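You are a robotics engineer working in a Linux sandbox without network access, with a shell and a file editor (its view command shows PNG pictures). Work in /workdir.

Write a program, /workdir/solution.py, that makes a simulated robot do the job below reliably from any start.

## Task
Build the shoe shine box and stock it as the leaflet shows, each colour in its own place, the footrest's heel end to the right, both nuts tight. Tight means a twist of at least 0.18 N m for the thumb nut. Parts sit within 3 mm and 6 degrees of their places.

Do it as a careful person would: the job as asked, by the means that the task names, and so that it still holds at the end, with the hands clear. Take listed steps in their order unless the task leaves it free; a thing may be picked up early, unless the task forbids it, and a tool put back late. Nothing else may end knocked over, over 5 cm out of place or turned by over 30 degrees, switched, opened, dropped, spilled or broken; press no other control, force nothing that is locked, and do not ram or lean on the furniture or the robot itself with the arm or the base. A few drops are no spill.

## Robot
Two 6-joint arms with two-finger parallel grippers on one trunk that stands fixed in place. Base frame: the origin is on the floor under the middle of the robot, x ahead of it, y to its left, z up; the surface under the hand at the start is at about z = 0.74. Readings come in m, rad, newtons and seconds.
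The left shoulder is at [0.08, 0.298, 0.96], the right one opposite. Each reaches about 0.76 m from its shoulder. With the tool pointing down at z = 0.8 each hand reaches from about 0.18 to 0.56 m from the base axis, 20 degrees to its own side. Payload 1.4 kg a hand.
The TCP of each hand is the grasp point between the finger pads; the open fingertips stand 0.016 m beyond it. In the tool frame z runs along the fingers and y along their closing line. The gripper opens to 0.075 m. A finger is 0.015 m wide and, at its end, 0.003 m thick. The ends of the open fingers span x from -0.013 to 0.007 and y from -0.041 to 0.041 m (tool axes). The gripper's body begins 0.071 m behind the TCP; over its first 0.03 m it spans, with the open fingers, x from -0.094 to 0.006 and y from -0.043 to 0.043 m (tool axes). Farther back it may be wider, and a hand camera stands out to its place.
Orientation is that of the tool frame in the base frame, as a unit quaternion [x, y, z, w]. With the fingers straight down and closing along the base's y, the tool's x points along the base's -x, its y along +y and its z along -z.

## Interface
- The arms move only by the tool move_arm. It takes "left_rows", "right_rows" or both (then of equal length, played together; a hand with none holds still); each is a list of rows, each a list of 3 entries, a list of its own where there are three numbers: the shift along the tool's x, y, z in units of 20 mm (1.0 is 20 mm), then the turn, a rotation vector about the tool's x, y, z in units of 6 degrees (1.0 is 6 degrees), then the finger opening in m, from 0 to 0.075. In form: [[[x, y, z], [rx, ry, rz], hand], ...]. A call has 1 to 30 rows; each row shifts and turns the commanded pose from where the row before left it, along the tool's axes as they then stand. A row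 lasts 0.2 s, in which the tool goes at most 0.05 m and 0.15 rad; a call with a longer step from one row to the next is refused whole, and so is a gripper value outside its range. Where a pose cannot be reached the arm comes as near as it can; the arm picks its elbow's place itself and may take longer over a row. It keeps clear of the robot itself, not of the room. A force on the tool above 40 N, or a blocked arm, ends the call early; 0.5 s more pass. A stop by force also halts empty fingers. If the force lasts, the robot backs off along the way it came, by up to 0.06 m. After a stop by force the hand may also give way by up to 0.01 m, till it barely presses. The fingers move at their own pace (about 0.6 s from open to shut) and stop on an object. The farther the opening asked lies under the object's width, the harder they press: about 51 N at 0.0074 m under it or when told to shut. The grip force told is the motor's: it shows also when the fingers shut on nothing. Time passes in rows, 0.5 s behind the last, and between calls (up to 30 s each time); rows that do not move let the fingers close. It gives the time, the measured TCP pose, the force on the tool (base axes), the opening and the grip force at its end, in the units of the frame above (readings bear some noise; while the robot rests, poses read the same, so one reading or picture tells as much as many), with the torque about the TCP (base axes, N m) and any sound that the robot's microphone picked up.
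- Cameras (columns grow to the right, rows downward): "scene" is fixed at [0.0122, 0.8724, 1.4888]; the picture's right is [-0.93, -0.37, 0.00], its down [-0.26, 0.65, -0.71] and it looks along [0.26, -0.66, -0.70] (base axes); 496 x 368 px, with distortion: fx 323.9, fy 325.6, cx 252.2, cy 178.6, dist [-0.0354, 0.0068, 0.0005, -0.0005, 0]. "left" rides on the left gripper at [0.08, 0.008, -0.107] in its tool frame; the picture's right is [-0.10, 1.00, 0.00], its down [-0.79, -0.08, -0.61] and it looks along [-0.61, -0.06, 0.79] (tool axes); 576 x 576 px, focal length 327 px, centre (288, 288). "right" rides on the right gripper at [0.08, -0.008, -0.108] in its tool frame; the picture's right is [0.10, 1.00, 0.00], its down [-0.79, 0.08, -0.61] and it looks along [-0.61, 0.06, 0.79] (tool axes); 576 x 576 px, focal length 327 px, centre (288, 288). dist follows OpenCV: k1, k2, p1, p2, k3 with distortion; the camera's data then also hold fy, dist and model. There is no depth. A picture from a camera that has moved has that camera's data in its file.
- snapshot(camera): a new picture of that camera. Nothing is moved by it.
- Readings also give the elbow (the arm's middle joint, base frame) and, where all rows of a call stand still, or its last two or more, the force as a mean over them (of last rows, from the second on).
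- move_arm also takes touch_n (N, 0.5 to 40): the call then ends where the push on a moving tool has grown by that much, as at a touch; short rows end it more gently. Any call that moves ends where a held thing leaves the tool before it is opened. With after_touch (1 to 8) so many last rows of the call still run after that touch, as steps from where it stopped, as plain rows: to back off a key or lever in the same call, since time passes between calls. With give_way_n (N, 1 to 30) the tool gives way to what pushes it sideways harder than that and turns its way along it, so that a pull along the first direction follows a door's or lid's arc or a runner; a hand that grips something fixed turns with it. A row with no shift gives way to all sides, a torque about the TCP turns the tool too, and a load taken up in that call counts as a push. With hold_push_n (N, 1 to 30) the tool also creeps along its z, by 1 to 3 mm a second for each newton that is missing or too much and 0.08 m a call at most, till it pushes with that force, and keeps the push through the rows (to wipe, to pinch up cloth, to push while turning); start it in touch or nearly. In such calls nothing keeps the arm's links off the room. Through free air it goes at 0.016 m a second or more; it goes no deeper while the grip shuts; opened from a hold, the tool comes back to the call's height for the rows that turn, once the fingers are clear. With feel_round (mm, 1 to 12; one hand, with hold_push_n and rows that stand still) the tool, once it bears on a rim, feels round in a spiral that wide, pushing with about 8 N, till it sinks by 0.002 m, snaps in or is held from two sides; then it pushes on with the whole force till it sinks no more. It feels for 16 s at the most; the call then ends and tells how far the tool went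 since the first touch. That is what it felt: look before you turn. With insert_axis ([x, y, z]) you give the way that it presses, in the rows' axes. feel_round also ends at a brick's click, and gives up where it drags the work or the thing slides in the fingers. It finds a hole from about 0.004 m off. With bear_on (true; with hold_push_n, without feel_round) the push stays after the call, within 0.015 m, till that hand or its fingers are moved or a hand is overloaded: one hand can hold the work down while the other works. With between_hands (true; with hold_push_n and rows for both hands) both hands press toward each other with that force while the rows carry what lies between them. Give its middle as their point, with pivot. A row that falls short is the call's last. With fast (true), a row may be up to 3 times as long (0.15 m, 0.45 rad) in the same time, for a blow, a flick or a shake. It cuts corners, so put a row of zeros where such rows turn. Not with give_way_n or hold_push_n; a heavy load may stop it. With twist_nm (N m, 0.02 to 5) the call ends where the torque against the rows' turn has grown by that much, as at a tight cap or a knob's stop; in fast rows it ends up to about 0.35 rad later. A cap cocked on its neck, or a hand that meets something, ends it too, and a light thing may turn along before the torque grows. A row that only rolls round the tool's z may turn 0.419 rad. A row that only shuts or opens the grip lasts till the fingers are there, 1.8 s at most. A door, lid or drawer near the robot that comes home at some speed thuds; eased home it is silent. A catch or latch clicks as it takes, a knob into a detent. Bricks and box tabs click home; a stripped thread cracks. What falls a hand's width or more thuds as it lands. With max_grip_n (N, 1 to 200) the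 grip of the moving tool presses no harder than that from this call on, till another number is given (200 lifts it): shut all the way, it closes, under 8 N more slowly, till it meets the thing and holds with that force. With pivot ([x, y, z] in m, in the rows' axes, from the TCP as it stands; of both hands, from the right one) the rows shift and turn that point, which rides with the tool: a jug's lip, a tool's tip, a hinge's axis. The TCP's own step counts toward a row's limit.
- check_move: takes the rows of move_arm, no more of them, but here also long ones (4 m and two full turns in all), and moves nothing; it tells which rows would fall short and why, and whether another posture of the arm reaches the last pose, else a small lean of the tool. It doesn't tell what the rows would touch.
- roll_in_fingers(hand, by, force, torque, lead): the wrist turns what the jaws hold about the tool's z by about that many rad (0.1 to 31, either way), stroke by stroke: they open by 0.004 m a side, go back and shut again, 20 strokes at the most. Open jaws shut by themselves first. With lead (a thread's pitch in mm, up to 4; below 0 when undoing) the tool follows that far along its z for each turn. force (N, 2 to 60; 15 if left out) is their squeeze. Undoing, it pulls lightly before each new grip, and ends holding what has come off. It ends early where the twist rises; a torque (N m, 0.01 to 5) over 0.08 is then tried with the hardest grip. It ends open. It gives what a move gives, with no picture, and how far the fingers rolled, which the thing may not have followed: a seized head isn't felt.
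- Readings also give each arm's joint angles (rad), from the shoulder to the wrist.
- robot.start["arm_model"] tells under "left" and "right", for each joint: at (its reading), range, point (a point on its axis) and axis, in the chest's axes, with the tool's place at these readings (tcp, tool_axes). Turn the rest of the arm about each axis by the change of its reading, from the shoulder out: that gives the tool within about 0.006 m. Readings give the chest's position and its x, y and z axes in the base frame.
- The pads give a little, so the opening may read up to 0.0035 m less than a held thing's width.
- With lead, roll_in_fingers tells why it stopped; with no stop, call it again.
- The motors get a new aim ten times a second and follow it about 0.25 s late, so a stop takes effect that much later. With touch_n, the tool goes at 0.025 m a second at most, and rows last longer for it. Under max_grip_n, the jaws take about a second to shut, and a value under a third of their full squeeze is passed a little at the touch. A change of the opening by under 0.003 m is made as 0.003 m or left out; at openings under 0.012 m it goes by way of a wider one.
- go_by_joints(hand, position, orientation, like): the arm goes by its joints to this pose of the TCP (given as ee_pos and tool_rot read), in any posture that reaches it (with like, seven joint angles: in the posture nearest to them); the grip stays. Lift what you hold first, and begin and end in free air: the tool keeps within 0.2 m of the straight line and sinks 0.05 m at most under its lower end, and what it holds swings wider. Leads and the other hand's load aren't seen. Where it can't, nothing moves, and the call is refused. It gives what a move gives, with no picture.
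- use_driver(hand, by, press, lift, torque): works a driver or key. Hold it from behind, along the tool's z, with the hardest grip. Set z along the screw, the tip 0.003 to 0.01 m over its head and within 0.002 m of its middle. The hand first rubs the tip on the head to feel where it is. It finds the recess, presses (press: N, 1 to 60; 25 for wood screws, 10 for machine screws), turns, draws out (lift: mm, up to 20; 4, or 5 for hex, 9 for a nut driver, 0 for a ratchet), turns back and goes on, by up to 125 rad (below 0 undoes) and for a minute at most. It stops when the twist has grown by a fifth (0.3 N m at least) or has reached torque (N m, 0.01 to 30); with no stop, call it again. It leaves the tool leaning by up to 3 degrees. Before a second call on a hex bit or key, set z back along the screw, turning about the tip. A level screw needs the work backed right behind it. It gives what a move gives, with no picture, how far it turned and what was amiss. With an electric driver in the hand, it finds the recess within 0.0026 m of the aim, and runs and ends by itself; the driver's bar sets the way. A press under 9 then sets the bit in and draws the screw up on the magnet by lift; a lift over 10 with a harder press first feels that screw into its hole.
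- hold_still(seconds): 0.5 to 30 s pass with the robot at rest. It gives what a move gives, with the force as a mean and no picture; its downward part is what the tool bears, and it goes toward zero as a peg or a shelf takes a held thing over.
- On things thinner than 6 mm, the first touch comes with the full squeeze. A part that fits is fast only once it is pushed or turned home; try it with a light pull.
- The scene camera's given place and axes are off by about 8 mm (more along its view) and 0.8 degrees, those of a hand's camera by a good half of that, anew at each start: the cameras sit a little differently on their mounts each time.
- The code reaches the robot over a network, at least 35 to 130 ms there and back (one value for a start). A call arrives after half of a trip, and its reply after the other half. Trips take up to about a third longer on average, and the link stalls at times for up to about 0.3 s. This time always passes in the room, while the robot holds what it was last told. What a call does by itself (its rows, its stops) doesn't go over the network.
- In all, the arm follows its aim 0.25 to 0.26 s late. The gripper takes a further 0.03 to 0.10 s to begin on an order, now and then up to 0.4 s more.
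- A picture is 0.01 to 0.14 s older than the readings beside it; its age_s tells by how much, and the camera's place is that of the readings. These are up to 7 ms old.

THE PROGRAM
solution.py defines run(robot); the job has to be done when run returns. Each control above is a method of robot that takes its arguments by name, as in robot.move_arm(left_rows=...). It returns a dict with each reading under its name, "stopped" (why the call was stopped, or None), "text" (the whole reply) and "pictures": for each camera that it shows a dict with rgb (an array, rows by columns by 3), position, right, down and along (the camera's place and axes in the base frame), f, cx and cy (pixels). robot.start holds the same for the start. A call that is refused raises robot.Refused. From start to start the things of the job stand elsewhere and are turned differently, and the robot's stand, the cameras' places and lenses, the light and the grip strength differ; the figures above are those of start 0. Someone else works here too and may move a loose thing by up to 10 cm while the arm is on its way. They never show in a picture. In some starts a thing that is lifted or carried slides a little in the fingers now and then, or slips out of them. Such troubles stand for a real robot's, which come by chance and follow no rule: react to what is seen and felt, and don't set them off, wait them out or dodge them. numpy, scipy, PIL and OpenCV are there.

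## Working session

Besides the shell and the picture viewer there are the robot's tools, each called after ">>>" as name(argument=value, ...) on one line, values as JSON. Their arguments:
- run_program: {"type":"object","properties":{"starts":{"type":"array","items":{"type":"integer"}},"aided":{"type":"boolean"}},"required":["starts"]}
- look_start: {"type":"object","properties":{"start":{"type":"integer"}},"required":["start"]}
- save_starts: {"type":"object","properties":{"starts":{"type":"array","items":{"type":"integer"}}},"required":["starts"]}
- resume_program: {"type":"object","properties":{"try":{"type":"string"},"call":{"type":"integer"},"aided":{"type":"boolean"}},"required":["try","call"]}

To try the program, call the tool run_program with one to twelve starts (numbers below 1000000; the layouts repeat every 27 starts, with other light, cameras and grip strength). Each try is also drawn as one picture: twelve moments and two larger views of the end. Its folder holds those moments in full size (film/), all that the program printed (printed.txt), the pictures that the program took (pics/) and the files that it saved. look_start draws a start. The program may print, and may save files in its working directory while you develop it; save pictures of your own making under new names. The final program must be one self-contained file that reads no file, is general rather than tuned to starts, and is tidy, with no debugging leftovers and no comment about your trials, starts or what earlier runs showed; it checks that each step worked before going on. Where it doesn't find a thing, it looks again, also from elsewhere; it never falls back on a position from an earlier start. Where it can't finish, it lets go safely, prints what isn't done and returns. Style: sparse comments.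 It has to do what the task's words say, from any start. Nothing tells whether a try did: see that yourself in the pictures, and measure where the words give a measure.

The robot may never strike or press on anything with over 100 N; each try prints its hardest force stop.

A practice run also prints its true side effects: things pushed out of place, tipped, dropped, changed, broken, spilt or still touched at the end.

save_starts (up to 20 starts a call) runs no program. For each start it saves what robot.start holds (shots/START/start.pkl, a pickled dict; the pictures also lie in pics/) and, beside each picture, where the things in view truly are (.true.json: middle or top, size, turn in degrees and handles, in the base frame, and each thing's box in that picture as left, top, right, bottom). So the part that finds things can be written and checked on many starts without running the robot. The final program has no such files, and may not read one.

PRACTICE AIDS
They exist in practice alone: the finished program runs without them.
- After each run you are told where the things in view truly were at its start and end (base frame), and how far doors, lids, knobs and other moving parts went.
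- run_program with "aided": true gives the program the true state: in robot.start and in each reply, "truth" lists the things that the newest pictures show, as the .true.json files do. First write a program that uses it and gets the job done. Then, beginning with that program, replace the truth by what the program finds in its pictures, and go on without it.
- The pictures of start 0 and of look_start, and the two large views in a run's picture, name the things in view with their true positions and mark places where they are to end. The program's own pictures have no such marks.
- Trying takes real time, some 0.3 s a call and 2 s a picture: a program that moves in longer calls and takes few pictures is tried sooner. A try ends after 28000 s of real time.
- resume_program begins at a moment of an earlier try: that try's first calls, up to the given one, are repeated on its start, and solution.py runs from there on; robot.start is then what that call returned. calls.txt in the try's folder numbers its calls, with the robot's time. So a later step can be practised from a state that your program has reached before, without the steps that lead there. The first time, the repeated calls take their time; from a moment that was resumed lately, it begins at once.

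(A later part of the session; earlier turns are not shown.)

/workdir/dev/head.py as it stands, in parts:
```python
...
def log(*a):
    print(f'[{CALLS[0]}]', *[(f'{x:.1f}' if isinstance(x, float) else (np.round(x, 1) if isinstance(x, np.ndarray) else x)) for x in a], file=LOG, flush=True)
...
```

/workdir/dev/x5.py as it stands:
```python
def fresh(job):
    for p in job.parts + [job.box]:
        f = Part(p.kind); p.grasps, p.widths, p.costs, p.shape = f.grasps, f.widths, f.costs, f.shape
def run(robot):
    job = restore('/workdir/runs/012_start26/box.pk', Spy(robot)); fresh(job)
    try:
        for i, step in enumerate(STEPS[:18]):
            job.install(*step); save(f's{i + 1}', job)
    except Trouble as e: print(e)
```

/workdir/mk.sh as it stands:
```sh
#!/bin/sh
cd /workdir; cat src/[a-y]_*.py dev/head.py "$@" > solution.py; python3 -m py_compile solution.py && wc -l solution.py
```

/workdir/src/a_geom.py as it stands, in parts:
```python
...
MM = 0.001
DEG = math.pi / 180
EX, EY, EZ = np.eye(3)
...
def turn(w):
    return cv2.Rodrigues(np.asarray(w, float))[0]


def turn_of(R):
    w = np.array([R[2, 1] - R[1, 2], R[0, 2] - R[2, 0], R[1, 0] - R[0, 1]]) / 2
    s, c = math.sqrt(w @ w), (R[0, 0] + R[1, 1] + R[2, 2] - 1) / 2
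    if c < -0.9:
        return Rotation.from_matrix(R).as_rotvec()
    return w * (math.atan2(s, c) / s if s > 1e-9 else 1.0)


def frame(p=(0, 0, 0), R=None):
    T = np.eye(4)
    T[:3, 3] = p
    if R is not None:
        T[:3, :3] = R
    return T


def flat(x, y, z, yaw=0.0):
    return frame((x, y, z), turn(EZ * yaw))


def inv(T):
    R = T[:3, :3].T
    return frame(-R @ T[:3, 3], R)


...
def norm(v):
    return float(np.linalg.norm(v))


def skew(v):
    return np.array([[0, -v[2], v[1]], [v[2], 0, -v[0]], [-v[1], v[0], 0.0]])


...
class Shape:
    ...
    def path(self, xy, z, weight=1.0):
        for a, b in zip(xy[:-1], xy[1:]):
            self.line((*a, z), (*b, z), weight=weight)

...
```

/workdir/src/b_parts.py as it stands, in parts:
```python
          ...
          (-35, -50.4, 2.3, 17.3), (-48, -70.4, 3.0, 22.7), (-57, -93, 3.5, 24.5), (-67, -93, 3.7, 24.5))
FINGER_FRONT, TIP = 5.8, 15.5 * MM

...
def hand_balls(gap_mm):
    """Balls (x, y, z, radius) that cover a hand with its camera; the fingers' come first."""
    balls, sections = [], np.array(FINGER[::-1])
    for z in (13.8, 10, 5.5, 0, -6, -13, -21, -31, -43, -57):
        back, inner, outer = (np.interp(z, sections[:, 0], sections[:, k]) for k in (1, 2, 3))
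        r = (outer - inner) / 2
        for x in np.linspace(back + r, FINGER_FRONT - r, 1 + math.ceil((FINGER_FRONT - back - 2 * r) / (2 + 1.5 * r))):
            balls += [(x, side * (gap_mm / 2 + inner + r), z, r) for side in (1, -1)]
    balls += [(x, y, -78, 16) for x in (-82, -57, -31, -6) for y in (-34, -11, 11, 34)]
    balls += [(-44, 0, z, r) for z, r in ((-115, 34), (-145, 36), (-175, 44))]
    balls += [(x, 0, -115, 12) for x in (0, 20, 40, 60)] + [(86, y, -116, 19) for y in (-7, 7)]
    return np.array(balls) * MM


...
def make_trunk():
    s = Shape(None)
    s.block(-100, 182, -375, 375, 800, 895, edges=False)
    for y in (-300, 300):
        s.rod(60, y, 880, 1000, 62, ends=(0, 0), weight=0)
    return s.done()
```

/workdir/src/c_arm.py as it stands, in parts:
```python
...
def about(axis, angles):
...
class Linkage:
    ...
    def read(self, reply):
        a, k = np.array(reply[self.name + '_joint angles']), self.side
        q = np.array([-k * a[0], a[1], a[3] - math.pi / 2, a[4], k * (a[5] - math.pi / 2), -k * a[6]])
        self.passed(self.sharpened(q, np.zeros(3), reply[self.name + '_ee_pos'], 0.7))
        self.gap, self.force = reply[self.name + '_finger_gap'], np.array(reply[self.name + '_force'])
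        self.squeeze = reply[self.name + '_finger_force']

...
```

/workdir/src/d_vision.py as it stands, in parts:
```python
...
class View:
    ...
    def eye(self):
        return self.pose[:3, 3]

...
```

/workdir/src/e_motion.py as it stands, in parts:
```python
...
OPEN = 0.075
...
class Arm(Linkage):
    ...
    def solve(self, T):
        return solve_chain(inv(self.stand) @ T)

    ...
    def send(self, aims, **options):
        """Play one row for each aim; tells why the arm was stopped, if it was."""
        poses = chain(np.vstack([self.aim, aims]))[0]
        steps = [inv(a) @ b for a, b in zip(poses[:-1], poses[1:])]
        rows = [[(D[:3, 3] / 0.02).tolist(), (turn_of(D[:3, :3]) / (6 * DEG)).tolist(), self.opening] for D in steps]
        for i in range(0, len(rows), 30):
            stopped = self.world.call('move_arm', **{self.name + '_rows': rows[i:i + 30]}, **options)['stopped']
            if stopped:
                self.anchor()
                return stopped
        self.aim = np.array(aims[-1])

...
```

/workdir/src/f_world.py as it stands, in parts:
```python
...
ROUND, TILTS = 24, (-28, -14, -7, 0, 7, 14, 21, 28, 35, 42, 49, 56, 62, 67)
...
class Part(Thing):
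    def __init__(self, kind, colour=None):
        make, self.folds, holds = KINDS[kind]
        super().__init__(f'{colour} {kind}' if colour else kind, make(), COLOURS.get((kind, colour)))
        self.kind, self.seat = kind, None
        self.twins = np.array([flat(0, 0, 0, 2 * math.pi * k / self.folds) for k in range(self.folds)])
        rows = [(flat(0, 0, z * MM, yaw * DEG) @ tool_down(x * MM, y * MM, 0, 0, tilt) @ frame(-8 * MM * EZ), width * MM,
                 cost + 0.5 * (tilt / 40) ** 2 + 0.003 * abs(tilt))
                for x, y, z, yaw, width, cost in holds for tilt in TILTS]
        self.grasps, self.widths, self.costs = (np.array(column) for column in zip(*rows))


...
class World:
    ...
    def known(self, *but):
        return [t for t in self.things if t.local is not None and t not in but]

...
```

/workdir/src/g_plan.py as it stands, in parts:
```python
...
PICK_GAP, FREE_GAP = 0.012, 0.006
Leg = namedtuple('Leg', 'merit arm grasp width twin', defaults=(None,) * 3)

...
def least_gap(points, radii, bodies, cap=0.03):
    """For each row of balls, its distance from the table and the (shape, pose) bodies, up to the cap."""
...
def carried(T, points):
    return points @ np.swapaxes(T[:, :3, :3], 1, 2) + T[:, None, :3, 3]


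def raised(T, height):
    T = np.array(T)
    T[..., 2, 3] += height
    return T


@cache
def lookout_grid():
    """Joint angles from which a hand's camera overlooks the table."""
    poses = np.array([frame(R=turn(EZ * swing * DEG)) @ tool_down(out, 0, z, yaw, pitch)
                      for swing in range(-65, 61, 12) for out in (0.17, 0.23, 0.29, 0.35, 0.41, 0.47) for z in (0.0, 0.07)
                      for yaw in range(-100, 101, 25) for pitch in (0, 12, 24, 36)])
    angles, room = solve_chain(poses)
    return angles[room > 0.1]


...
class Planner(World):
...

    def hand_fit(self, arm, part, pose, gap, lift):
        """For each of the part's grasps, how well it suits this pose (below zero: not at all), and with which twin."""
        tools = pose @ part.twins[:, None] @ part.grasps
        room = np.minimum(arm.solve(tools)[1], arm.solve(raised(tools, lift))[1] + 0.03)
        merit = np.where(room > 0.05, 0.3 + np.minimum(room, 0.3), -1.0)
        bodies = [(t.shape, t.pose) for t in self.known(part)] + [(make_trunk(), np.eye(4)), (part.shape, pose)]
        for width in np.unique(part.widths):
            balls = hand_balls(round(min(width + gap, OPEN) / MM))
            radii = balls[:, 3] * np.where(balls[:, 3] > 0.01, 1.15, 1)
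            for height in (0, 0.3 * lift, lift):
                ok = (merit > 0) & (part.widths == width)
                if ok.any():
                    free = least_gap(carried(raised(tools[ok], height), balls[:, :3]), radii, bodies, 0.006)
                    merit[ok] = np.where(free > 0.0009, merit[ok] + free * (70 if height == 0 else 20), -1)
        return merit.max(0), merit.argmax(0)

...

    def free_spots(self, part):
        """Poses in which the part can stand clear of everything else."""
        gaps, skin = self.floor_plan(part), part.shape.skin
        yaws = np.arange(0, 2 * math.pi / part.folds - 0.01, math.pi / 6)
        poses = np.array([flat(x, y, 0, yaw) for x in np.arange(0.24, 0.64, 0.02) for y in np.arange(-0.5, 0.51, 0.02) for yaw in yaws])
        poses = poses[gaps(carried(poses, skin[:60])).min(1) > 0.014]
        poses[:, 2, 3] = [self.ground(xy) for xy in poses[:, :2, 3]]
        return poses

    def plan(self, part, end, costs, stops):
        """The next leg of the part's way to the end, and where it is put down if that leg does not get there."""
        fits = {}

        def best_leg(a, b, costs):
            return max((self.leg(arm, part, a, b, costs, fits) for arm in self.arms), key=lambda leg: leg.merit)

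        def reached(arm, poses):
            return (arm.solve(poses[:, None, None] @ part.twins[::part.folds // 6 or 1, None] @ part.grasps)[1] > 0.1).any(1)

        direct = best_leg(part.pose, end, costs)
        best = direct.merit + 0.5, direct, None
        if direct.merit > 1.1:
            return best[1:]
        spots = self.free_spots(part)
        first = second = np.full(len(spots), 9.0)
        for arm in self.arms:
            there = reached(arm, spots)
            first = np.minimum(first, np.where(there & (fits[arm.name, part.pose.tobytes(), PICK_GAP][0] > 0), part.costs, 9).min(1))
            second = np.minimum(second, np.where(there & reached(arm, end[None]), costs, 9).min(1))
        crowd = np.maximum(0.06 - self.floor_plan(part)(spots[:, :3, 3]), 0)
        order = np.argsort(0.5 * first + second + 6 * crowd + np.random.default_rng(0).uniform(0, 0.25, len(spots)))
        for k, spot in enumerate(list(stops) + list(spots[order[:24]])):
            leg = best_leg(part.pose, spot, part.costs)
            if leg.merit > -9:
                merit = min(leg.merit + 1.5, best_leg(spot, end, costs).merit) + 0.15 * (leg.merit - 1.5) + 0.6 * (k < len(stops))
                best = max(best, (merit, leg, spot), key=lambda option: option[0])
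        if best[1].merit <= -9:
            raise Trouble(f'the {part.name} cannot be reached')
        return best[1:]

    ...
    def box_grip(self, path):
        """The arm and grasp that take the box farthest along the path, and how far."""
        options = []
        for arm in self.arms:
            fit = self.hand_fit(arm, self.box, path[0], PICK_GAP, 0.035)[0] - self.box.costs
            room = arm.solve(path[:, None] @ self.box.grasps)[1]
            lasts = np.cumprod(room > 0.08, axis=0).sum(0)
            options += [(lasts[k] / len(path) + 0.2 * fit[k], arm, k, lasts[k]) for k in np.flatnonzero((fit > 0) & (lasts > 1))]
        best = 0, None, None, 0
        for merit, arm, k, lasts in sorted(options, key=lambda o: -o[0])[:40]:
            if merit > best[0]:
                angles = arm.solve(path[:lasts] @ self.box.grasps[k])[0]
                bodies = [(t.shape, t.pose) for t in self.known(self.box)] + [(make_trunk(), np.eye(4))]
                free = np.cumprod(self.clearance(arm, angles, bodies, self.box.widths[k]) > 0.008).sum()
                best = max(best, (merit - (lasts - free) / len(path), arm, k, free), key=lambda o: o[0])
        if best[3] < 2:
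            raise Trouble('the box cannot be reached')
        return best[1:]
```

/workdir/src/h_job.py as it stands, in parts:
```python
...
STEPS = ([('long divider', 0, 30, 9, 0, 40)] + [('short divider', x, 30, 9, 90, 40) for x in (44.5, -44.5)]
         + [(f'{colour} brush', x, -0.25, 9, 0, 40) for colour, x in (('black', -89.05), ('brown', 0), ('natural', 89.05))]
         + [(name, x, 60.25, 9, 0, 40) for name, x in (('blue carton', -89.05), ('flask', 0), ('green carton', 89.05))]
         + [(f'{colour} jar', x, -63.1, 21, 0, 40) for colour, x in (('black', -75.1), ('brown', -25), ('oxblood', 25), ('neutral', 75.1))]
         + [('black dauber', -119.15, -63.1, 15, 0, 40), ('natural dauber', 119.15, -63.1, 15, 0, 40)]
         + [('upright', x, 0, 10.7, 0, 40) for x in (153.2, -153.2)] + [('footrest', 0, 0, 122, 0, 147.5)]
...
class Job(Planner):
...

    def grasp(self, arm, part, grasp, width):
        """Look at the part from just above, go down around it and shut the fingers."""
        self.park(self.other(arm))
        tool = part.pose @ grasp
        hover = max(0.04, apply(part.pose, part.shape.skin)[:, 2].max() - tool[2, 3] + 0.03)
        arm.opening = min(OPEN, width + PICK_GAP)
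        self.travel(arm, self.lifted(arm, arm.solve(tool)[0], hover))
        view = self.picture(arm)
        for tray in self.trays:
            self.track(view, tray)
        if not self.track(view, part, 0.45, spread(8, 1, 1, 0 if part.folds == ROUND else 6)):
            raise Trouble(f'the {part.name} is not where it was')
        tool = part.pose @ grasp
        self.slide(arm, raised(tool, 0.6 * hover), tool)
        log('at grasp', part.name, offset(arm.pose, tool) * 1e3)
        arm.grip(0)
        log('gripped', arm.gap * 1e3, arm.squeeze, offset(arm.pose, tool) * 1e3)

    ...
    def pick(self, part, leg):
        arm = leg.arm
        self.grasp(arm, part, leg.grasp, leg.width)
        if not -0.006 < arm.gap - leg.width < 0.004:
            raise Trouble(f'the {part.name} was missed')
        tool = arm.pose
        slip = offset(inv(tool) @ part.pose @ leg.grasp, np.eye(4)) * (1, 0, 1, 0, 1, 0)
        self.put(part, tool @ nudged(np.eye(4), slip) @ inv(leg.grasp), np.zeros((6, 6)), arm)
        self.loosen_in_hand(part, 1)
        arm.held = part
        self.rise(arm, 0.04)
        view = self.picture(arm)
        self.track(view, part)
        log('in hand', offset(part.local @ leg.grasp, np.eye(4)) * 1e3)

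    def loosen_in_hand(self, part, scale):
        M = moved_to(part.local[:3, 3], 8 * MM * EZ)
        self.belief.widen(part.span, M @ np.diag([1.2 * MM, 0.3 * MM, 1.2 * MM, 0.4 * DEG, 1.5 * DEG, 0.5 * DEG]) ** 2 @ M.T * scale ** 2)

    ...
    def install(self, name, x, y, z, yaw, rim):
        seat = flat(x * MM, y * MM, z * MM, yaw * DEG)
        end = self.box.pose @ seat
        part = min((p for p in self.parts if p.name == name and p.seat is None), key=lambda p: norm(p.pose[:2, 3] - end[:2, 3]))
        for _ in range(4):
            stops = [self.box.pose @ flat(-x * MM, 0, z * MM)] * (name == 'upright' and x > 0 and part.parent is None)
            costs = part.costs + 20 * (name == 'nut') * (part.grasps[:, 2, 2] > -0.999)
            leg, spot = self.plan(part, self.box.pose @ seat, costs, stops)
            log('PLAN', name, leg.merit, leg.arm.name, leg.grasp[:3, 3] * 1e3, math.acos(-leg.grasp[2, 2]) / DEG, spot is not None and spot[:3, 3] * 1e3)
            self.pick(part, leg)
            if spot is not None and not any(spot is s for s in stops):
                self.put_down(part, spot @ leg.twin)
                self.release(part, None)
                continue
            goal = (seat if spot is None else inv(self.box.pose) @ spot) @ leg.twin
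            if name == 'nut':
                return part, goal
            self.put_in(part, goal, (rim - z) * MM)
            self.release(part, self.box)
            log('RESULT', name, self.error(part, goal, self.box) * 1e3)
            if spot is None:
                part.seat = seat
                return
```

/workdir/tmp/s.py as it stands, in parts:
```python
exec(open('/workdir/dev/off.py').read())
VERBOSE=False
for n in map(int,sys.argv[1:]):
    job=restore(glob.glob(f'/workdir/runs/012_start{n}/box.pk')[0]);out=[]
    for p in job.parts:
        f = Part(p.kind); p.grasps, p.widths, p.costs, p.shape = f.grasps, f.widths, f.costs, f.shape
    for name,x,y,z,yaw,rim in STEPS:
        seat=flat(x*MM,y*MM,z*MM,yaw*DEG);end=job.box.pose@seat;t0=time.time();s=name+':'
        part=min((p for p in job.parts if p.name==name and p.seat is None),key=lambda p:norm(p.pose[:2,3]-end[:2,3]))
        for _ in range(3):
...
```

View /workdir/tmp/oth.png

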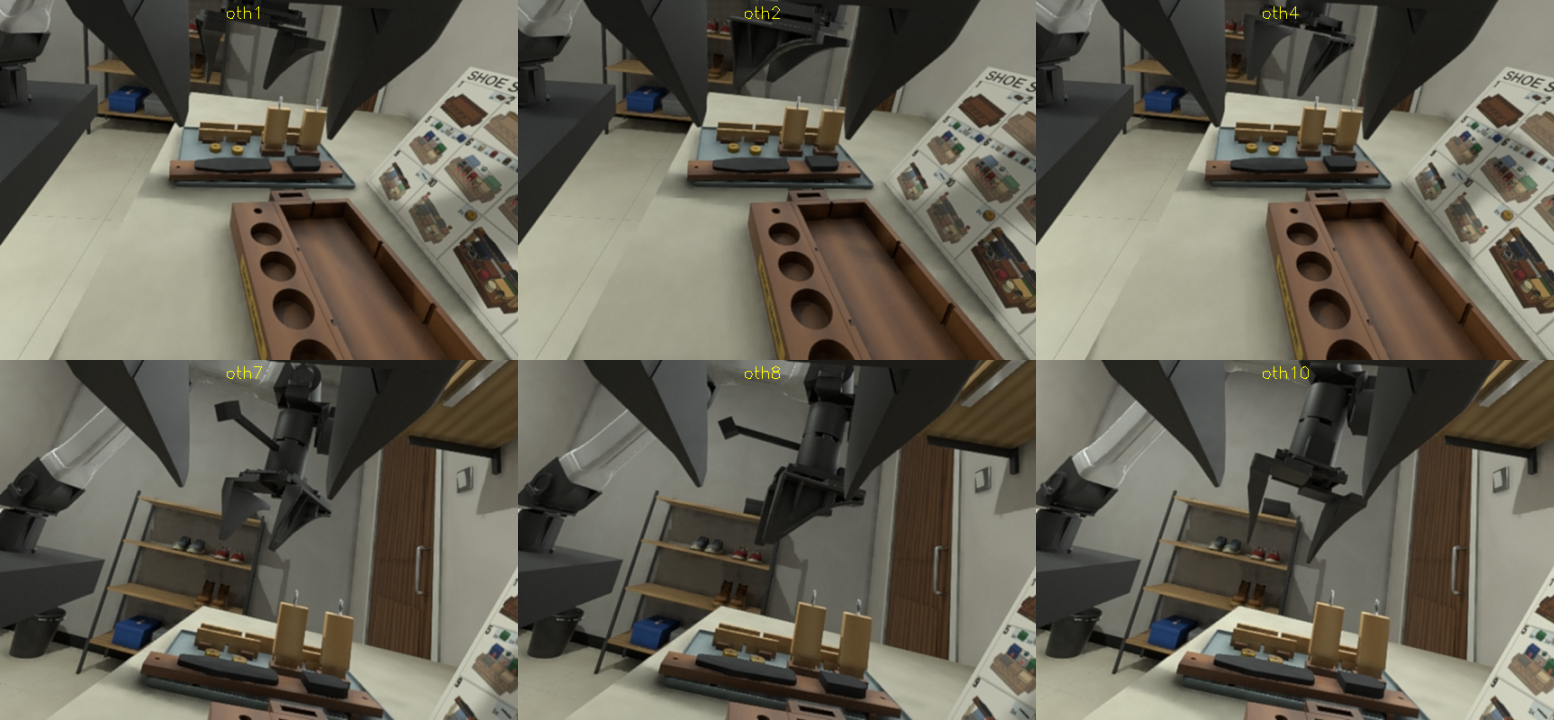

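```bash
cd /workdir; export OMP_NUM_THREADS=1 OPENBLAS_NUM_THREADS=1; python3 - <<'E'
s=open('src/b_parts.py').read()
s=s.replace("for x in (-82, -57, -31, -6) for y in (-34, -11, 11, 34)]","for x in (-81, -62, -44, -26, -7) for y in (-29, -10, 10, 29)]")
s=s.replace("balls += [(x, y, -78, 16) for x in (-81","balls += [(x, y, -80, 16) for x in (-81")
open('src/b_parts.py','w').write(s)
s=open('src/g_plan.py').read()
a=s.index("    def hand_fit(");b=s.index("    def free_spots")
s=s[:a]+'''    def hand_fit(self, arm, part, pose, gap, skews=((0, 0),)):
        """For each of the part's grasps, how well it suits this pose (below zero: not at all), and with which skew and twin."""
        square = pose @ part.twins[:, None] @ part.grasps
        tools = np.array([skewed(square, *skew) for skew in skews])
        room = np.minimum(arm.solve(tools)[1], arm.solve(raised(tools, 0.03))[1] + 0.03)
        merit = np.where((room > 0.05) & (np.abs(square[..., 2, 1]) < 0.3), 0.3 + np.minimum(room, 0.3), -1.0)
        bodies = [(t.shape, t.pose) for t in self.known(part)] + [(make_trunk(), np.eye(4)), (part.shape, pose)]
        for k, (lean, yaw) in enumerate(skews):
            for width in np.unique(part.widths):
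                balls = hand_balls(round(opening_for(width, gap, (lean, yaw)) / MM))
                for height, worth in ((0, 70), (0.01, 20), (0.035, 20)):
                    ok = (merit[k] > 0) & (part.widths == width)
                    if ok.any():
                        free = least_gap(carried(raised(tools[k][ok], height), balls[:, :3]), balls[:, 3] * 1.06, bodies, 0.006)
                        merit[k][ok] = np.where(free > 0.0009, merit[k][ok] + free * worth, -1)
            merit[k] *= 1 - 0.015 * math.hypot(lean, yaw)
        merit = merit.reshape(-1, len(part.grasps))
        return (merit.max(0), *np.divmod(merit.argmax(0), part.folds))

    def leg(self, arm, part, start, end, costs, fits):
        """The best way for one arm to take the part from one pose to another."""
        skews = SKEWS.get(part.kind, SKEWS['any']) if start is part.local and part.folds != ROUND else ((0, 0),)
        for key, pose, gap, options in (('from', start, PICK_GAP, skews), ('to', end, FREE_GAP, ((0, 0),))):
            if (arm, key, id(pose)) not in fits:
                fits[arm, key, id(pose)] = self.hand_fit(arm, part, pose, gap, options) + (pose,)
            if fits[arm, key, id(pose)][0].max() < 0:
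                return Leg(-9, arm)
        (pick, skew, here, _), (place, _, there, _) = fits[arm, 'from', id(start)], fits[arm, 'to', id(end)]
        merit = np.where(np.minimum(pick, place) > 0, pick + place - costs, -9)
        k = merit.argmax()
        twin = part.twins[here[k]]
        return Leg(merit[k], arm, twin @ part.grasps[k], part.widths[k], skews[skew[k]], part.twins[there[k]] @ inv(twin))

'''+s[b:]
s=s.replace("start is part.local and part.folds","start is fits['start'] and part.folds")
s=s.replace("""        fits = {}

        def best_leg""","""        start = part.pose
        fits = {'start': start}

        def best_leg""").replace("best_leg(part.pose, ","best_leg(start, ").replace("fits[arm.name, part.pose.tobytes(), PICK_GAP][0]","fits[arm, 'from', id(start)][0]")
s=s.replace("""        order = np.argsort(0.5 * first + second + 6 * crowd + np""","""        detour = sum(np.linalg.norm(spots[:, :2, 3] - T[:2, 3], axis=1) for T in (start, end))
        order = np.argsort(0.5 * first + second + 6 * crowd + detour + np""")
s=s.replace("+ 0.15 * (leg.merit - 1.5) + 0.6 * (k < len(stops))","+ 0.3 * (leg.merit - 1.5) + 0.6 * (k < len(stops))")
s=s.replace("Leg = namedtuple('Leg', 'merit arm grasp width twin', defaults=(None,) * 3)","""Leg = namedtuple('Leg', 'merit arm grasp width skew twin', defaults=(None,) * 4)

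# By how many degrees of lean and yaw the jaws may miss being square; shutting them squares the part.
SKEWS = {kind: tuple(itertools.product((0, -12, 12), (0, -18, 18))) for kind in ('carton', 'flask', 'brush')}
SKEWS['any'] = (0, 0), (-5, 0), (5, 0)""")
s=s.replace("""@cache
def lookout_grid""","""def skewed(tools, lean, yaw):
    if not lean and not yaw:
        return tools
    pads, tools = tools[..., :3, 3] + PAD * tools[..., :3, 2], np.array(tools)
    heading = about(2, np.arctan2(tools[..., 1, 1], tools[..., 0, 1]))
    tools[..., :3, :3] = about(2, yaw * DEG) @ heading @ about(1, lean * DEG) @ np.swapaxes(heading, -1, -2) @ tools[..., :3, :3]
    tools[..., :3, 3] = pads - PAD * tools[..., :3, 2]
    return tools


def opening_for(width, gap, skew):
    return min(width + gap + 0.0007 * math.hypot(*skew), OPEN)


@cache
def lookout_grid""")
s=s.replace("self.hand_fit(arm, self.box, path[0], PICK_GAP, 0.035)","self.hand_fit(arm, self.box, path[0], PICK_GAP)")
open('src/g_plan.py','w').write(s)
s=open('src/f_world.py').read()
s=s.replace("frame(-8 * MM * EZ)","frame(-PAD * EZ)")
open('src/f_world.py','w').write(s)
s=open('src/b_parts.py').read()
s=s.replace("FINGER_FRONT, TIP = 5.8, 15.5 * MM","FINGER_FRONT, PAD = 5.8, 8 * MM")
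open('src/b_parts.py','w').write(s)
s=open('src/h_job.py').read()
s=s.replace("def grasp(self, arm, part, grasp, width):","def grasp(self, arm, part, grasp, width, skew=(0, 0)):")
s=s.replace("        tool = part.pose @ grasp\n","        tool = skewed(part.pose @ grasp, *skew)\n").replace("arm.opening = min(OPEN, width + PICK_GAP)","arm.opening = opening_for(width, PICK_GAP, skew)")
s=s.replace("self.grasp(arm, part, leg.grasp, leg.width)","self.grasp(arm, part, leg.grasp, leg.width, leg.skew)").replace("8 * MM * EZ)","PAD * EZ)")
s=s.replace("self.loosen_in_hand(part, 1)","self.loosen_in_hand(part, 2 if any(leg.skew) else 1)")
s=s.replace("""            costs = part.costs + 20""","""            stops += [self.box.pose @ flat(u, 0, 0.1418) for u in (0, -0.05) if name == 'nut' and part.parent is None]
            costs = part.costs + 20""")
s=s.replace("if spot is not None and not any(spot is s for s in stops):","if spot is not None and not (name == 'upright' and any(spot is s for s in stops)):")
s=s.replace("math.acos(-leg.grasp[2, 2]) / DEG,","math.acos(-leg.grasp[2, 2]) / DEG, leg.skew,")
open('src/h_job.py','w').write(s)
s=open('tmp/s.py').read()
s=s.replace("            try:","            stops+=[job.box.pose@flat(u,0,.1418) for u in(0,-.05) if name=='nut' and _==0]\n            try:").replace(":.0f}'\n            if spot",":.0f}'+(str(leg.skew) if any(leg.skew) else '')\n            if spot")
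s=s.replace("s=name+':'","s=name[:2]+name[-3:]+':'")
open('dev/pl.py','w').write(s)
E
grep -n TIP src/*.py; python3 dev/pl.py 25 26 14
```

```text
25 loder: l 1.6 21 | shder: l 1.5 35(5, 0) (0.30,-0.20) r 2.1 0 | shder: l 1.7 28 | blush: r 2.1 0 | brush: r 2.1 0 | naush: r 2.1 0 | blton: r 1.9 21 | flask: r 2.0 21 | grton: r 1.0 42(12, -18) (0.46,-0.46) r 2.1 0 | bljar: r 2.2 0 | brjar: r 2.2 0 | oxjar: r 2.2 0 | nejar: r 2.2 0 | blber: r 2.2 0 | naber: r 2.2 0 | upght: l 2.0 21 (0.44,0.03) r 2.1 14 3s | upght: l 1.5 42 | foest: l 1.5 28 | nunut: l 1.7 0 | nunut: l 1.4 28 (0.44,-0.07) r 1.8 0 5s
26 loder: l 1.9 7 | shder: l 1.6 28 | shder: l 1.8 21(5, 0) | blush: r 2.1 7 | brush: r 2.1 7 | naush: r 2.1 0 | blton: r 1.8 21 | flask: r 1.8 28 | grton: r 1.9 21 | bljar: r 2.2 0 | brjar: r 2.2 0 | oxjar: r 2.2 0 | nejar: r 2.2 0 | blber: r 2.2 0 | naber: r 2.2 0 | upght: l 2.1 14 (0.44,0.07) r 1.9 21(-5, 0) | upght: l 1.8 28 | foest: l 1.7 21 | nunut: l 2.0 0 | nunut: l 1.6 14 (0.43,-0.09) r 1.9 0 4s
14 loder: l 1.8 21 | shder: l 1.7 21 | shder: l 1.5 21(5, 0) | blush: r 1.7 28 | brush: r 2.0 14 | naush: r 2.1 7 | blton: r 1.2 42 | flask: r 1.7 35 | grton: r 0.1 62(12, 0) (0.58,-0.34) r 1.9 14 | bljar: r 2.2 0 | brjar: r 2.2 0 | oxjar: r 2.2 0 | nejar: r 2.2 0 | blber: r 2.0 21 | naber: r 2.2 0 | upght: l 1.7 35 (0.40,-0.20) r 2.2 7 | upght: l 1.6 35 | foest: l 1.4 21(5, 0) | nunut: l 1.8 0 | nunut: l 1.0 42 (0.40,-0.20) r 1.9 0
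```

```bash
cd /workdir; ./mk.sh dev/x5.py; cat > lg.sh <<'E'
#!/bin/sh
d=$(ls -d /workdir/runs/$1* | tail -1); tail -${4:-6} $d/printed.txt; grep -E "$2" $d/log.txt | sed 's/  */ /g; s/\[ /[/g; s/the commanded pose is now the measured one//' | cut -c1-${3:-150}
E
chmod +x lg.sh
```

```text
1945 solution.py
```

>>> resume_program(try="012_start26", call=63)

```text
start 26: the program crashed; ended at 248 s after 43 calls; force stops 0; side effects: sb cross2 is still touched; picture: runs/014_start26/film.png
truly, at the start (base frame, m): shine box middle [0.47, -0.138, 0.76], turned 80.0 degrees; long divider middle [0.536, 0.306, 0.761], turned 175.0 degrees; short divider middle [0.458, 0.267, 0.761], turned -95.0 degrees; upright middle [0.559, 0.209, 0.814], turned -95.0 degrees; short divider middle [0.608, 0.255, 0.761], turned -95.0 degrees; upright middle [0.643, 0.202, 0.814], turned -95.0 degrees; footrest middle [0.523, 0.132, 0.767], turned -5.0 degrees; cream jar middle [0.384, -0.492, 0.767], turned -136.0 degrees; cream jar middle [0.398, -0.353, 0.767], turned -111.0 degrees; cream jar middle [0.376, -0.562, 0.767], turned -86.0 degrees; cream jar middle [0.391, -0.423, 0.767], turned -61.0 degrees; dauber middle [0.315, -0.5, 0.785], turned 84.0 degrees; dauber middle [0.326, -0.401, 0.785], turned 84.0 degrees; shine brush middle [0.476, -0.467, 0.768], turned -6.0 degrees; shine brush middle [0.467, -0.554, 0.768], turned -6.0 degrees; shine brush middle [0.485, -0.379, 0.768], turned -6.0 degrees
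truly, at the end (base frame, m): shine box middle [0.425, -0.09, 0.76], turned -94.0 degrees; long divider middle [0.456, -0.092, 0.765], turned 86.0 degrees; short divider middle [0.452, -0.136, 0.765], turned -94.0 degrees; upright middle [0.559, 0.209, 0.814], turned -95.0 degrees; short divider middle [0.606, 0.256, 0.795], turned -94.0 degrees; upright middle [0.643, 0.202, 0.814], turned -95.0 degrees; footrest middle [0.522, 0.131, 0.767], turned -5.0 degrees; cream jar middle [0.384, -0.492, 0.767], turned -136.0 degrees; cream jar middle [0.398, -0.353, 0.767], turned -111.0 degrees; cream jar middle [0.376, -0.562, 0.767], turned -86.0 degrees; cream jar middle [0.391, -0.423, 0.767], turned -61.0 degrees; dauber middle [0.315, -0.5, 0.785], turned 84.0 degrees; dauber middle [0.326, -0.401, 0.785], turned 84.0 degrees; shine brush middle [0.476, -0.467, 0.768], turned -6.0 degrees; shine brush middle [0.467, -0.554, 0.768], turned -6.0 degrees; shine brush middle [0.485, -0.379, 0.768], turned -6.0 degrees
Traceback (most recent call last):
  File "solution.py", line 1944, in run
    job.install(*step); save(f's{i + 1}', job)
    ~~~~~~~~~~~^^^^^^^
  File "solution.py", line 1892, in install
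    self.put_in(part, goal, (rim - z) * MM)
    ~~~~~~~~~~~^^^^^^^^^^^^^^^^^^^^^^^^^^^^
  File "solution.py", line 1829, in put_in
    self.travel(arm, self.lifted(arm, arm.solve(tool(depth + 0.005))[0], 0.02))
    ~~~~~~~~~~~^^^^^^^^^^^^^^^^^^^^^^^^^^^^^^^^^^^^^^^^^^^^^^^^^^^^^^^^^^^^^^^^
  File "solution.py", line 1691, in travel
    stopped = arm.glide(self.route(arm, angles), pace)
  File "solution.py", line 1078, in glide
    stopped = self.send(np.vstack([aims, aims[-1], aims[-1], reads[-1] + self.lag[1]]), **options)
  File "solution.py", line 1062, in send
    stopped = self.world.call('move_arm', **{self.name + '_rows': rows[i:i + 30]}, **options)['stopped']
              ~~~~~~~~~~~~~~~^^^^^^^^^^^^^^^^^^^^^^^^^^^^^^^^^^^^^^^^^^^^^^^^^^^^^^^^^^^^^^^^
  File "solution.py", line 1181, in call
    reply = getattr(self.robot, control)(**arguments)
  File "solution.py", line 1911, in g
    out = f(**k)
Refused: row 16 steps farther than a row can; nothing moved
```

```bash
cd /workdir; ./lg.sh 014 "PLAN|RESULT|low|tried|felt|down|seen|said|saved s18" 130 | head -150
```

```text
           ~~~~~~~~~~~~^^
Refused: row 16 steps farther than a row can; nothing moved
[63] PLAN long divider 1.9 left [-71. 0. 25.9] 7.0 (0, 0) False
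[73] low [0.9 1.6 40.3 4.3 0.5 1.7]
[75] low [1.3 -0.7 39.3 -3.4 -2.9 -2.8]
[76] tried [-0.1 -1.4 20. -5.6 -1.8 -0.1] [-1.9 2.2 -0.8]
[77] down [0.7 0.1 2.6 8.6 4.4 -0.9] [3.4 -5.3 3.8]
[78] seen [-0.1 0.4 1.9 4.1 7.8 -1.2]
[82] RESULT long divider [-2.2 0.1 0.7 -7.1 5.7 -0.1]
[82] PLAN short divider 1.6 left [-31.8 0. 31.1] 28.0 (0, 0) False
[92] low [1.2 0.4 35.6 -0.2 -3.4 2.7]
[93] tried [-0.3 0.4 24.3 2.6 1.5 2. ] [-1.5 2.2 -0.1]
[94] down [-1.3 0.9 0.2 3.8 -0.5 3.2] [-1.2 1.7 -0.6]
[95] seen [-0.4 0.7 0.6 4.4 -0.8 0.7]
[99] RESULT short divider [0.4 0.6 -1.3 14.7 -25.1 -7.7]
[99] PLAN short divider 1.8 left [12.1 0. 31.5] 21.0 (5, 0) False
```

```bash
cd /workdir; python3 - <<'E'
s=open('src/e_motion.py').read()
s=s.replace("""        rows = [[(D[:3, 3] / 0.02).tolist(), (turn_of(D[:3, :3]) / (6 * DEG)).tolist(), self.opening] for D in steps]
""","""        rows = []
        for D in steps:
            shift, w = D[:3, 3], turn_of(D[:3, :3])
            n = int(max(norm(shift) / 0.049, norm(w) / 0.148)) + 1
            rows += [[(turn(-w * k / n) @ shift / n / 0.02).tolist(), (w / n / (6 * DEG)).tolist(), self.opening] for k in range(n)]
""")
open('src/e_motion.py','w').write(s)
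s=open('dev/x5.py').read()
s=s.replace("012_start26/box.pk","014_start26/s2.pk").replace("enumerate(STEPS[:18]):","list(enumerate(STEPS))[2:18]:")
open('dev/x5.py','w').write(s)
E
./mk.sh dev/x5.py; head -3 runs/014_start26/calls.txt; tail -2 runs/014_start26/calls.txt
```

```text
1949 solution.py
1 0.9 s go_by_joints
2 1.7 s go_by_joints
3 4.2 s move_arm
104 247.0 s move_arm
105 247.1 s snapshot
```

>>> resume_program(try="014_start26", call=99)

```text
start 26: the program ran to its end; ended at 484 s after 96 calls; force stops 0; side effects: sb cross2 is still touched; picture: runs/015_start26/film.png
truly, at the start (base frame, m): shine box middle [0.47, -0.138, 0.76], turned 80.0 degrees; long divider middle [0.536, 0.306, 0.761], turned 175.0 degrees; short divider middle [0.458, 0.267, 0.761], turned -95.0 degrees; upright middle [0.559, 0.209, 0.814], turned -95.0 degrees; short divider middle [0.608, 0.255, 0.761], turned -95.0 degrees; upright middle [0.643, 0.202, 0.814], turned -95.0 degrees; footrest middle [0.523, 0.132, 0.767], turned -5.0 degrees; cream jar middle [0.384, -0.492, 0.767], turned -136.0 degrees; cream jar middle [0.398, -0.353, 0.767], turned -111.0 degrees; cream jar middle [0.376, -0.562, 0.767], turned -86.0 degrees; cream jar middle [0.391, -0.423, 0.767], turned -61.0 degrees; dauber middle [0.315, -0.5, 0.785], turned 84.0 degrees; dauber middle [0.326, -0.401, 0.785], turned 84.0 degrees; shine brush middle [0.476, -0.467, 0.768], turned -6.0 degrees; shine brush middle [0.467, -0.554, 0.768], turned -6.0 degrees; shine brush middle [0.485, -0.379, 0.768], turned -6.0 degrees
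truly, at the end (base frame, m): shine box middle [0.426, -0.09, 0.76], turned -94.0 degrees; long divider middle [0.478, -0.09, 0.767], turned 83.0 degrees; short divider middle [0.452, -0.137, 0.779], turned -94.0 degrees; upright middle [0.559, 0.209, 0.814], turned -94.0 degrees; short divider middle [0.464, -0.049, 0.796], turned -94.0 degrees; upright middle [0.643, 0.202, 0.814], turned -94.0 degrees; footrest middle [0.522, 0.132, 0.767], turned -5.0 degrees; cream jar middle [0.384, -0.492, 0.767], turned -136.0 degrees; cream jar middle [0.398, -0.353, 0.767], turned -111.0 degrees; cream jar middle [0.376, -0.562, 0.767], turned -86.0 degrees; cream jar middle [0.391, -0.423, 0.767], turned -61.0 degrees; dauber middle [0.315, -0.5, 0.785], turned 84.0 degrees; dauber middle [0.326, -0.401, 0.785], turned 84.0 degrees; shine brush middle [0.476, -0.467, 0.768], turned -6.0 degrees; shine brush middle [0.467, -0.554, 0.768], turned -6.0 degrees; shine brush middle [0.485, -0.379, 0.768], turned -6.0 degrees
the short divider does not go in
```

```bash
cd /workdir; ./lg.sh 015 "PLAN|RESULT|low|tried|felt|down|seen|said|saved s18" 110 | head -170
```

```text
the short divider does not go in
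[99] PLAN short divider 1.8 left [12.1 0. 31.5] 21.0 (5, 0) False
[109] low [-0.3 0.2 35.8 -2.2 -0.4 0.7]
[110] tried [-0.1 1.9 30.2 8.6 -4.3 1.8] [2.9 -4. 3. ]
[112] said move_arm the left tool went since the first touch: [0.0003, -0.0005, -0.0035]
[113] felt [2.5 5.4 25.2 106.4 -61.7 20.4] [-0.6 1.7 3.5]
[114] down [2.1 5.9 27. 39.5 -6. 1.6] [-2.1 -0.2 10.9]
[115] seen [1.4 6.8 28.9 37.6 -6. 4.2]
[120] low [0.8 0.2 35.7 -2.2 -1.9 0.5]
[121] tried [0.5 -1.1 28.8 2.9 2.3 -2.5] [-1.4 1.3 2.7]
[123] said move_arm the left tool went since the first touch: [-0.0004, 0.0, -0.0008]
[124] felt [-0. -1.5 28.6 8.8 17.8 -11.5] [2.2 -1.1 0.1]
[125] seen [0. -1.7 29.5 9.8 15.9 -10.3]
[130] low [1.1 -1.1 35.6 -1.8 0.7 -0.2]
[132] low [-0.3 0.4 35.6 -0.3 -0.8 1.4]
[133] tried [-0.3 2.7 30.7 12.5 5.1 3.1] [-2.5 2.1 1.2]
[135] said move_arm the left tool went since the first touch: [0.0002, -0.0005, -0.0023]
[136] felt [3.8 4.7 26.6 122.4 -47.2 6.4] [-2.2 1.8 2.6]
[137] down [2.7 6.3 27.7 42. -4.7 0.3] [-6.4 5. 8.4]
[138] seen [2.8 7. 29.6 46.9 -3. -3. ]
[143] low [-0.4 -1. 31.7 -9.7 -2.3 1.2]
[144] tried [-0. -1.8 27.7 -7.8 -2.3 -1.9] [-0.9 0.1 2.2]
[146] said move_arm the left tool went since the first touch: [0.0003, -0.0003, -0.0001]
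[147] felt [0.1 -0.7 27.9 -14.4 -11.9 -6.4] [1. -1.6 2.4]
[148] seen [0.1 -1. 28.8 -12.2 -12.4 -6.6]
[153] low [-0.5 0.7 35.9 -1.3 -3.2 3.4]
[154] tried [-0.5 0.5 30.8 4. 3.3 2.2] [0.5 -1.2 2.2]
[156] said move_arm the left tool went since the first touch: [0.0, 0.0002, -0.002]
[157] felt [0.8 -1. 28.7 7. -0.7 4. ] [0.3 -0.2 2.6]
[158] seen [0.5 -1.1 27.9 9.9 0.6 0. ]
[163] low [0.2 -1.9 31.2 -9.4 2.1 0.5]
[165] low [-1. -1.3 33.9 -6.8 2.2 -1.4]
[167] low [-0.2 -0.4 36.5 -3.1 -0.8 4.4]
[168] tried [-0.6 -0.1 28.2 -0.8 -0.4 -1.1] [4.3 -2.9 4. ]
[170] said move_arm the left tool went since the first touch: [0.0002, -0.0001, -0.0001]
[171] felt [-0.5 -0.5 28.3 -3. 6.2 -9.1] [2.8 -2.3 2.6]
[172] seen [0.1 -1.4 28.3 -8.3 5.1 -9.1]
[177] low [-0.2 0. 32.2 -5.6 5.2 -0.2]
[178] tried [0.8 1.2 29.7 8. -6.9 1.6] [-3. 3.2 0.6]
[180] said move_arm the left tool went since the first touch: [0.0005, -0.0004, -0.0025]
[181] felt [3.8 4.3 27.3 91.2 -37.6 4.2] [0.2 -0.9 2.4]
[182] seen [2.7 4.4 27.2 102.3 -34.8 5.7]
[187] low [0.2 0.3 34.2 -1.1 1.9 -0.4]
[188] tried [0.1 -0.3 30. 2.9 -1.9 2. ] [-1. 0.6 3.2]
[190] said move_arm the left tool went since the first touch: [0.0002, -0.0001, -0.0028]
[191] felt [4.2 2.5 26.3 113.5 -67.9 21.5] [1. -0.7 1. ]
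[192] down [1.7 4.2 27.2 29.9 -7.5 -1.6] [-4.3 5.1 8. ]
[193] seen [1.5 5. 29.5 43.3 -8.1 -3.6]
```

```bash
cd /workdir; ls; ls src dev runs; wc -l src/*.py; cat mk.sh lg.sh
```

```text
__pycache__
crop.py
dev
lg.sh
mk.sh
mont.py
pics
plot.py
runs
shots
solution.py
src
start0
tmp
vp.py
vw.py
dev:
base0.py
boxfit.py
c1.py
c2.py
c3.py
d1.py
d2.py
e1.py
fitlib.py
head.py
kin0.py
lab.py
lab2.py
off.py
p1.py
p2.py
parts0.py
pl.py
s1.py
surv0.py
surv1.py
t0.py
t1.py
t2.py
t3.py
t4.py
x1.py
x2.py
x3.py
x4.py
x5.py

runs:
003_start6
004_start0
005_start0
006_start0
007_start12
007_start7
007_start9
008_start7
009_start7
010_start0
010_start25
010_start26
010_start7
011_start7
012_start14
012_start25
012_start26
013_start26
014_start26
015_start26

src:
a_geom.py
b_parts.py
c_arm.py
d_vision.py
e_motion.py
f_world.py
g_plan.py
h_job.py
  245 src/a_geom.py
  230 src/b_parts.py
  145 src/c_arm.py
  362 src/d_vision.py
  129 src/e_motion.py
  286 src/f_world.py
  276 src/g_plan.py
  228 src/h_job.py
 1901 total
#!/bin/sh
cd /workdir; cat src/[a-y]_*.py dev/head.py "$@" > solution.py; python3 -m py_compile solution.py && wc -l solution.py
#!/bin/sh
d=$(ls -d /workdir/runs/$1* | tail -1); tail -${4:-6} $d/printed.txt; grep -E "$2" $d/log.txt | sed 's/  */ /g; s/\[ /[/g; s/the commanded pose is now the measured one//' | cut -c1-${3:-150}
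```

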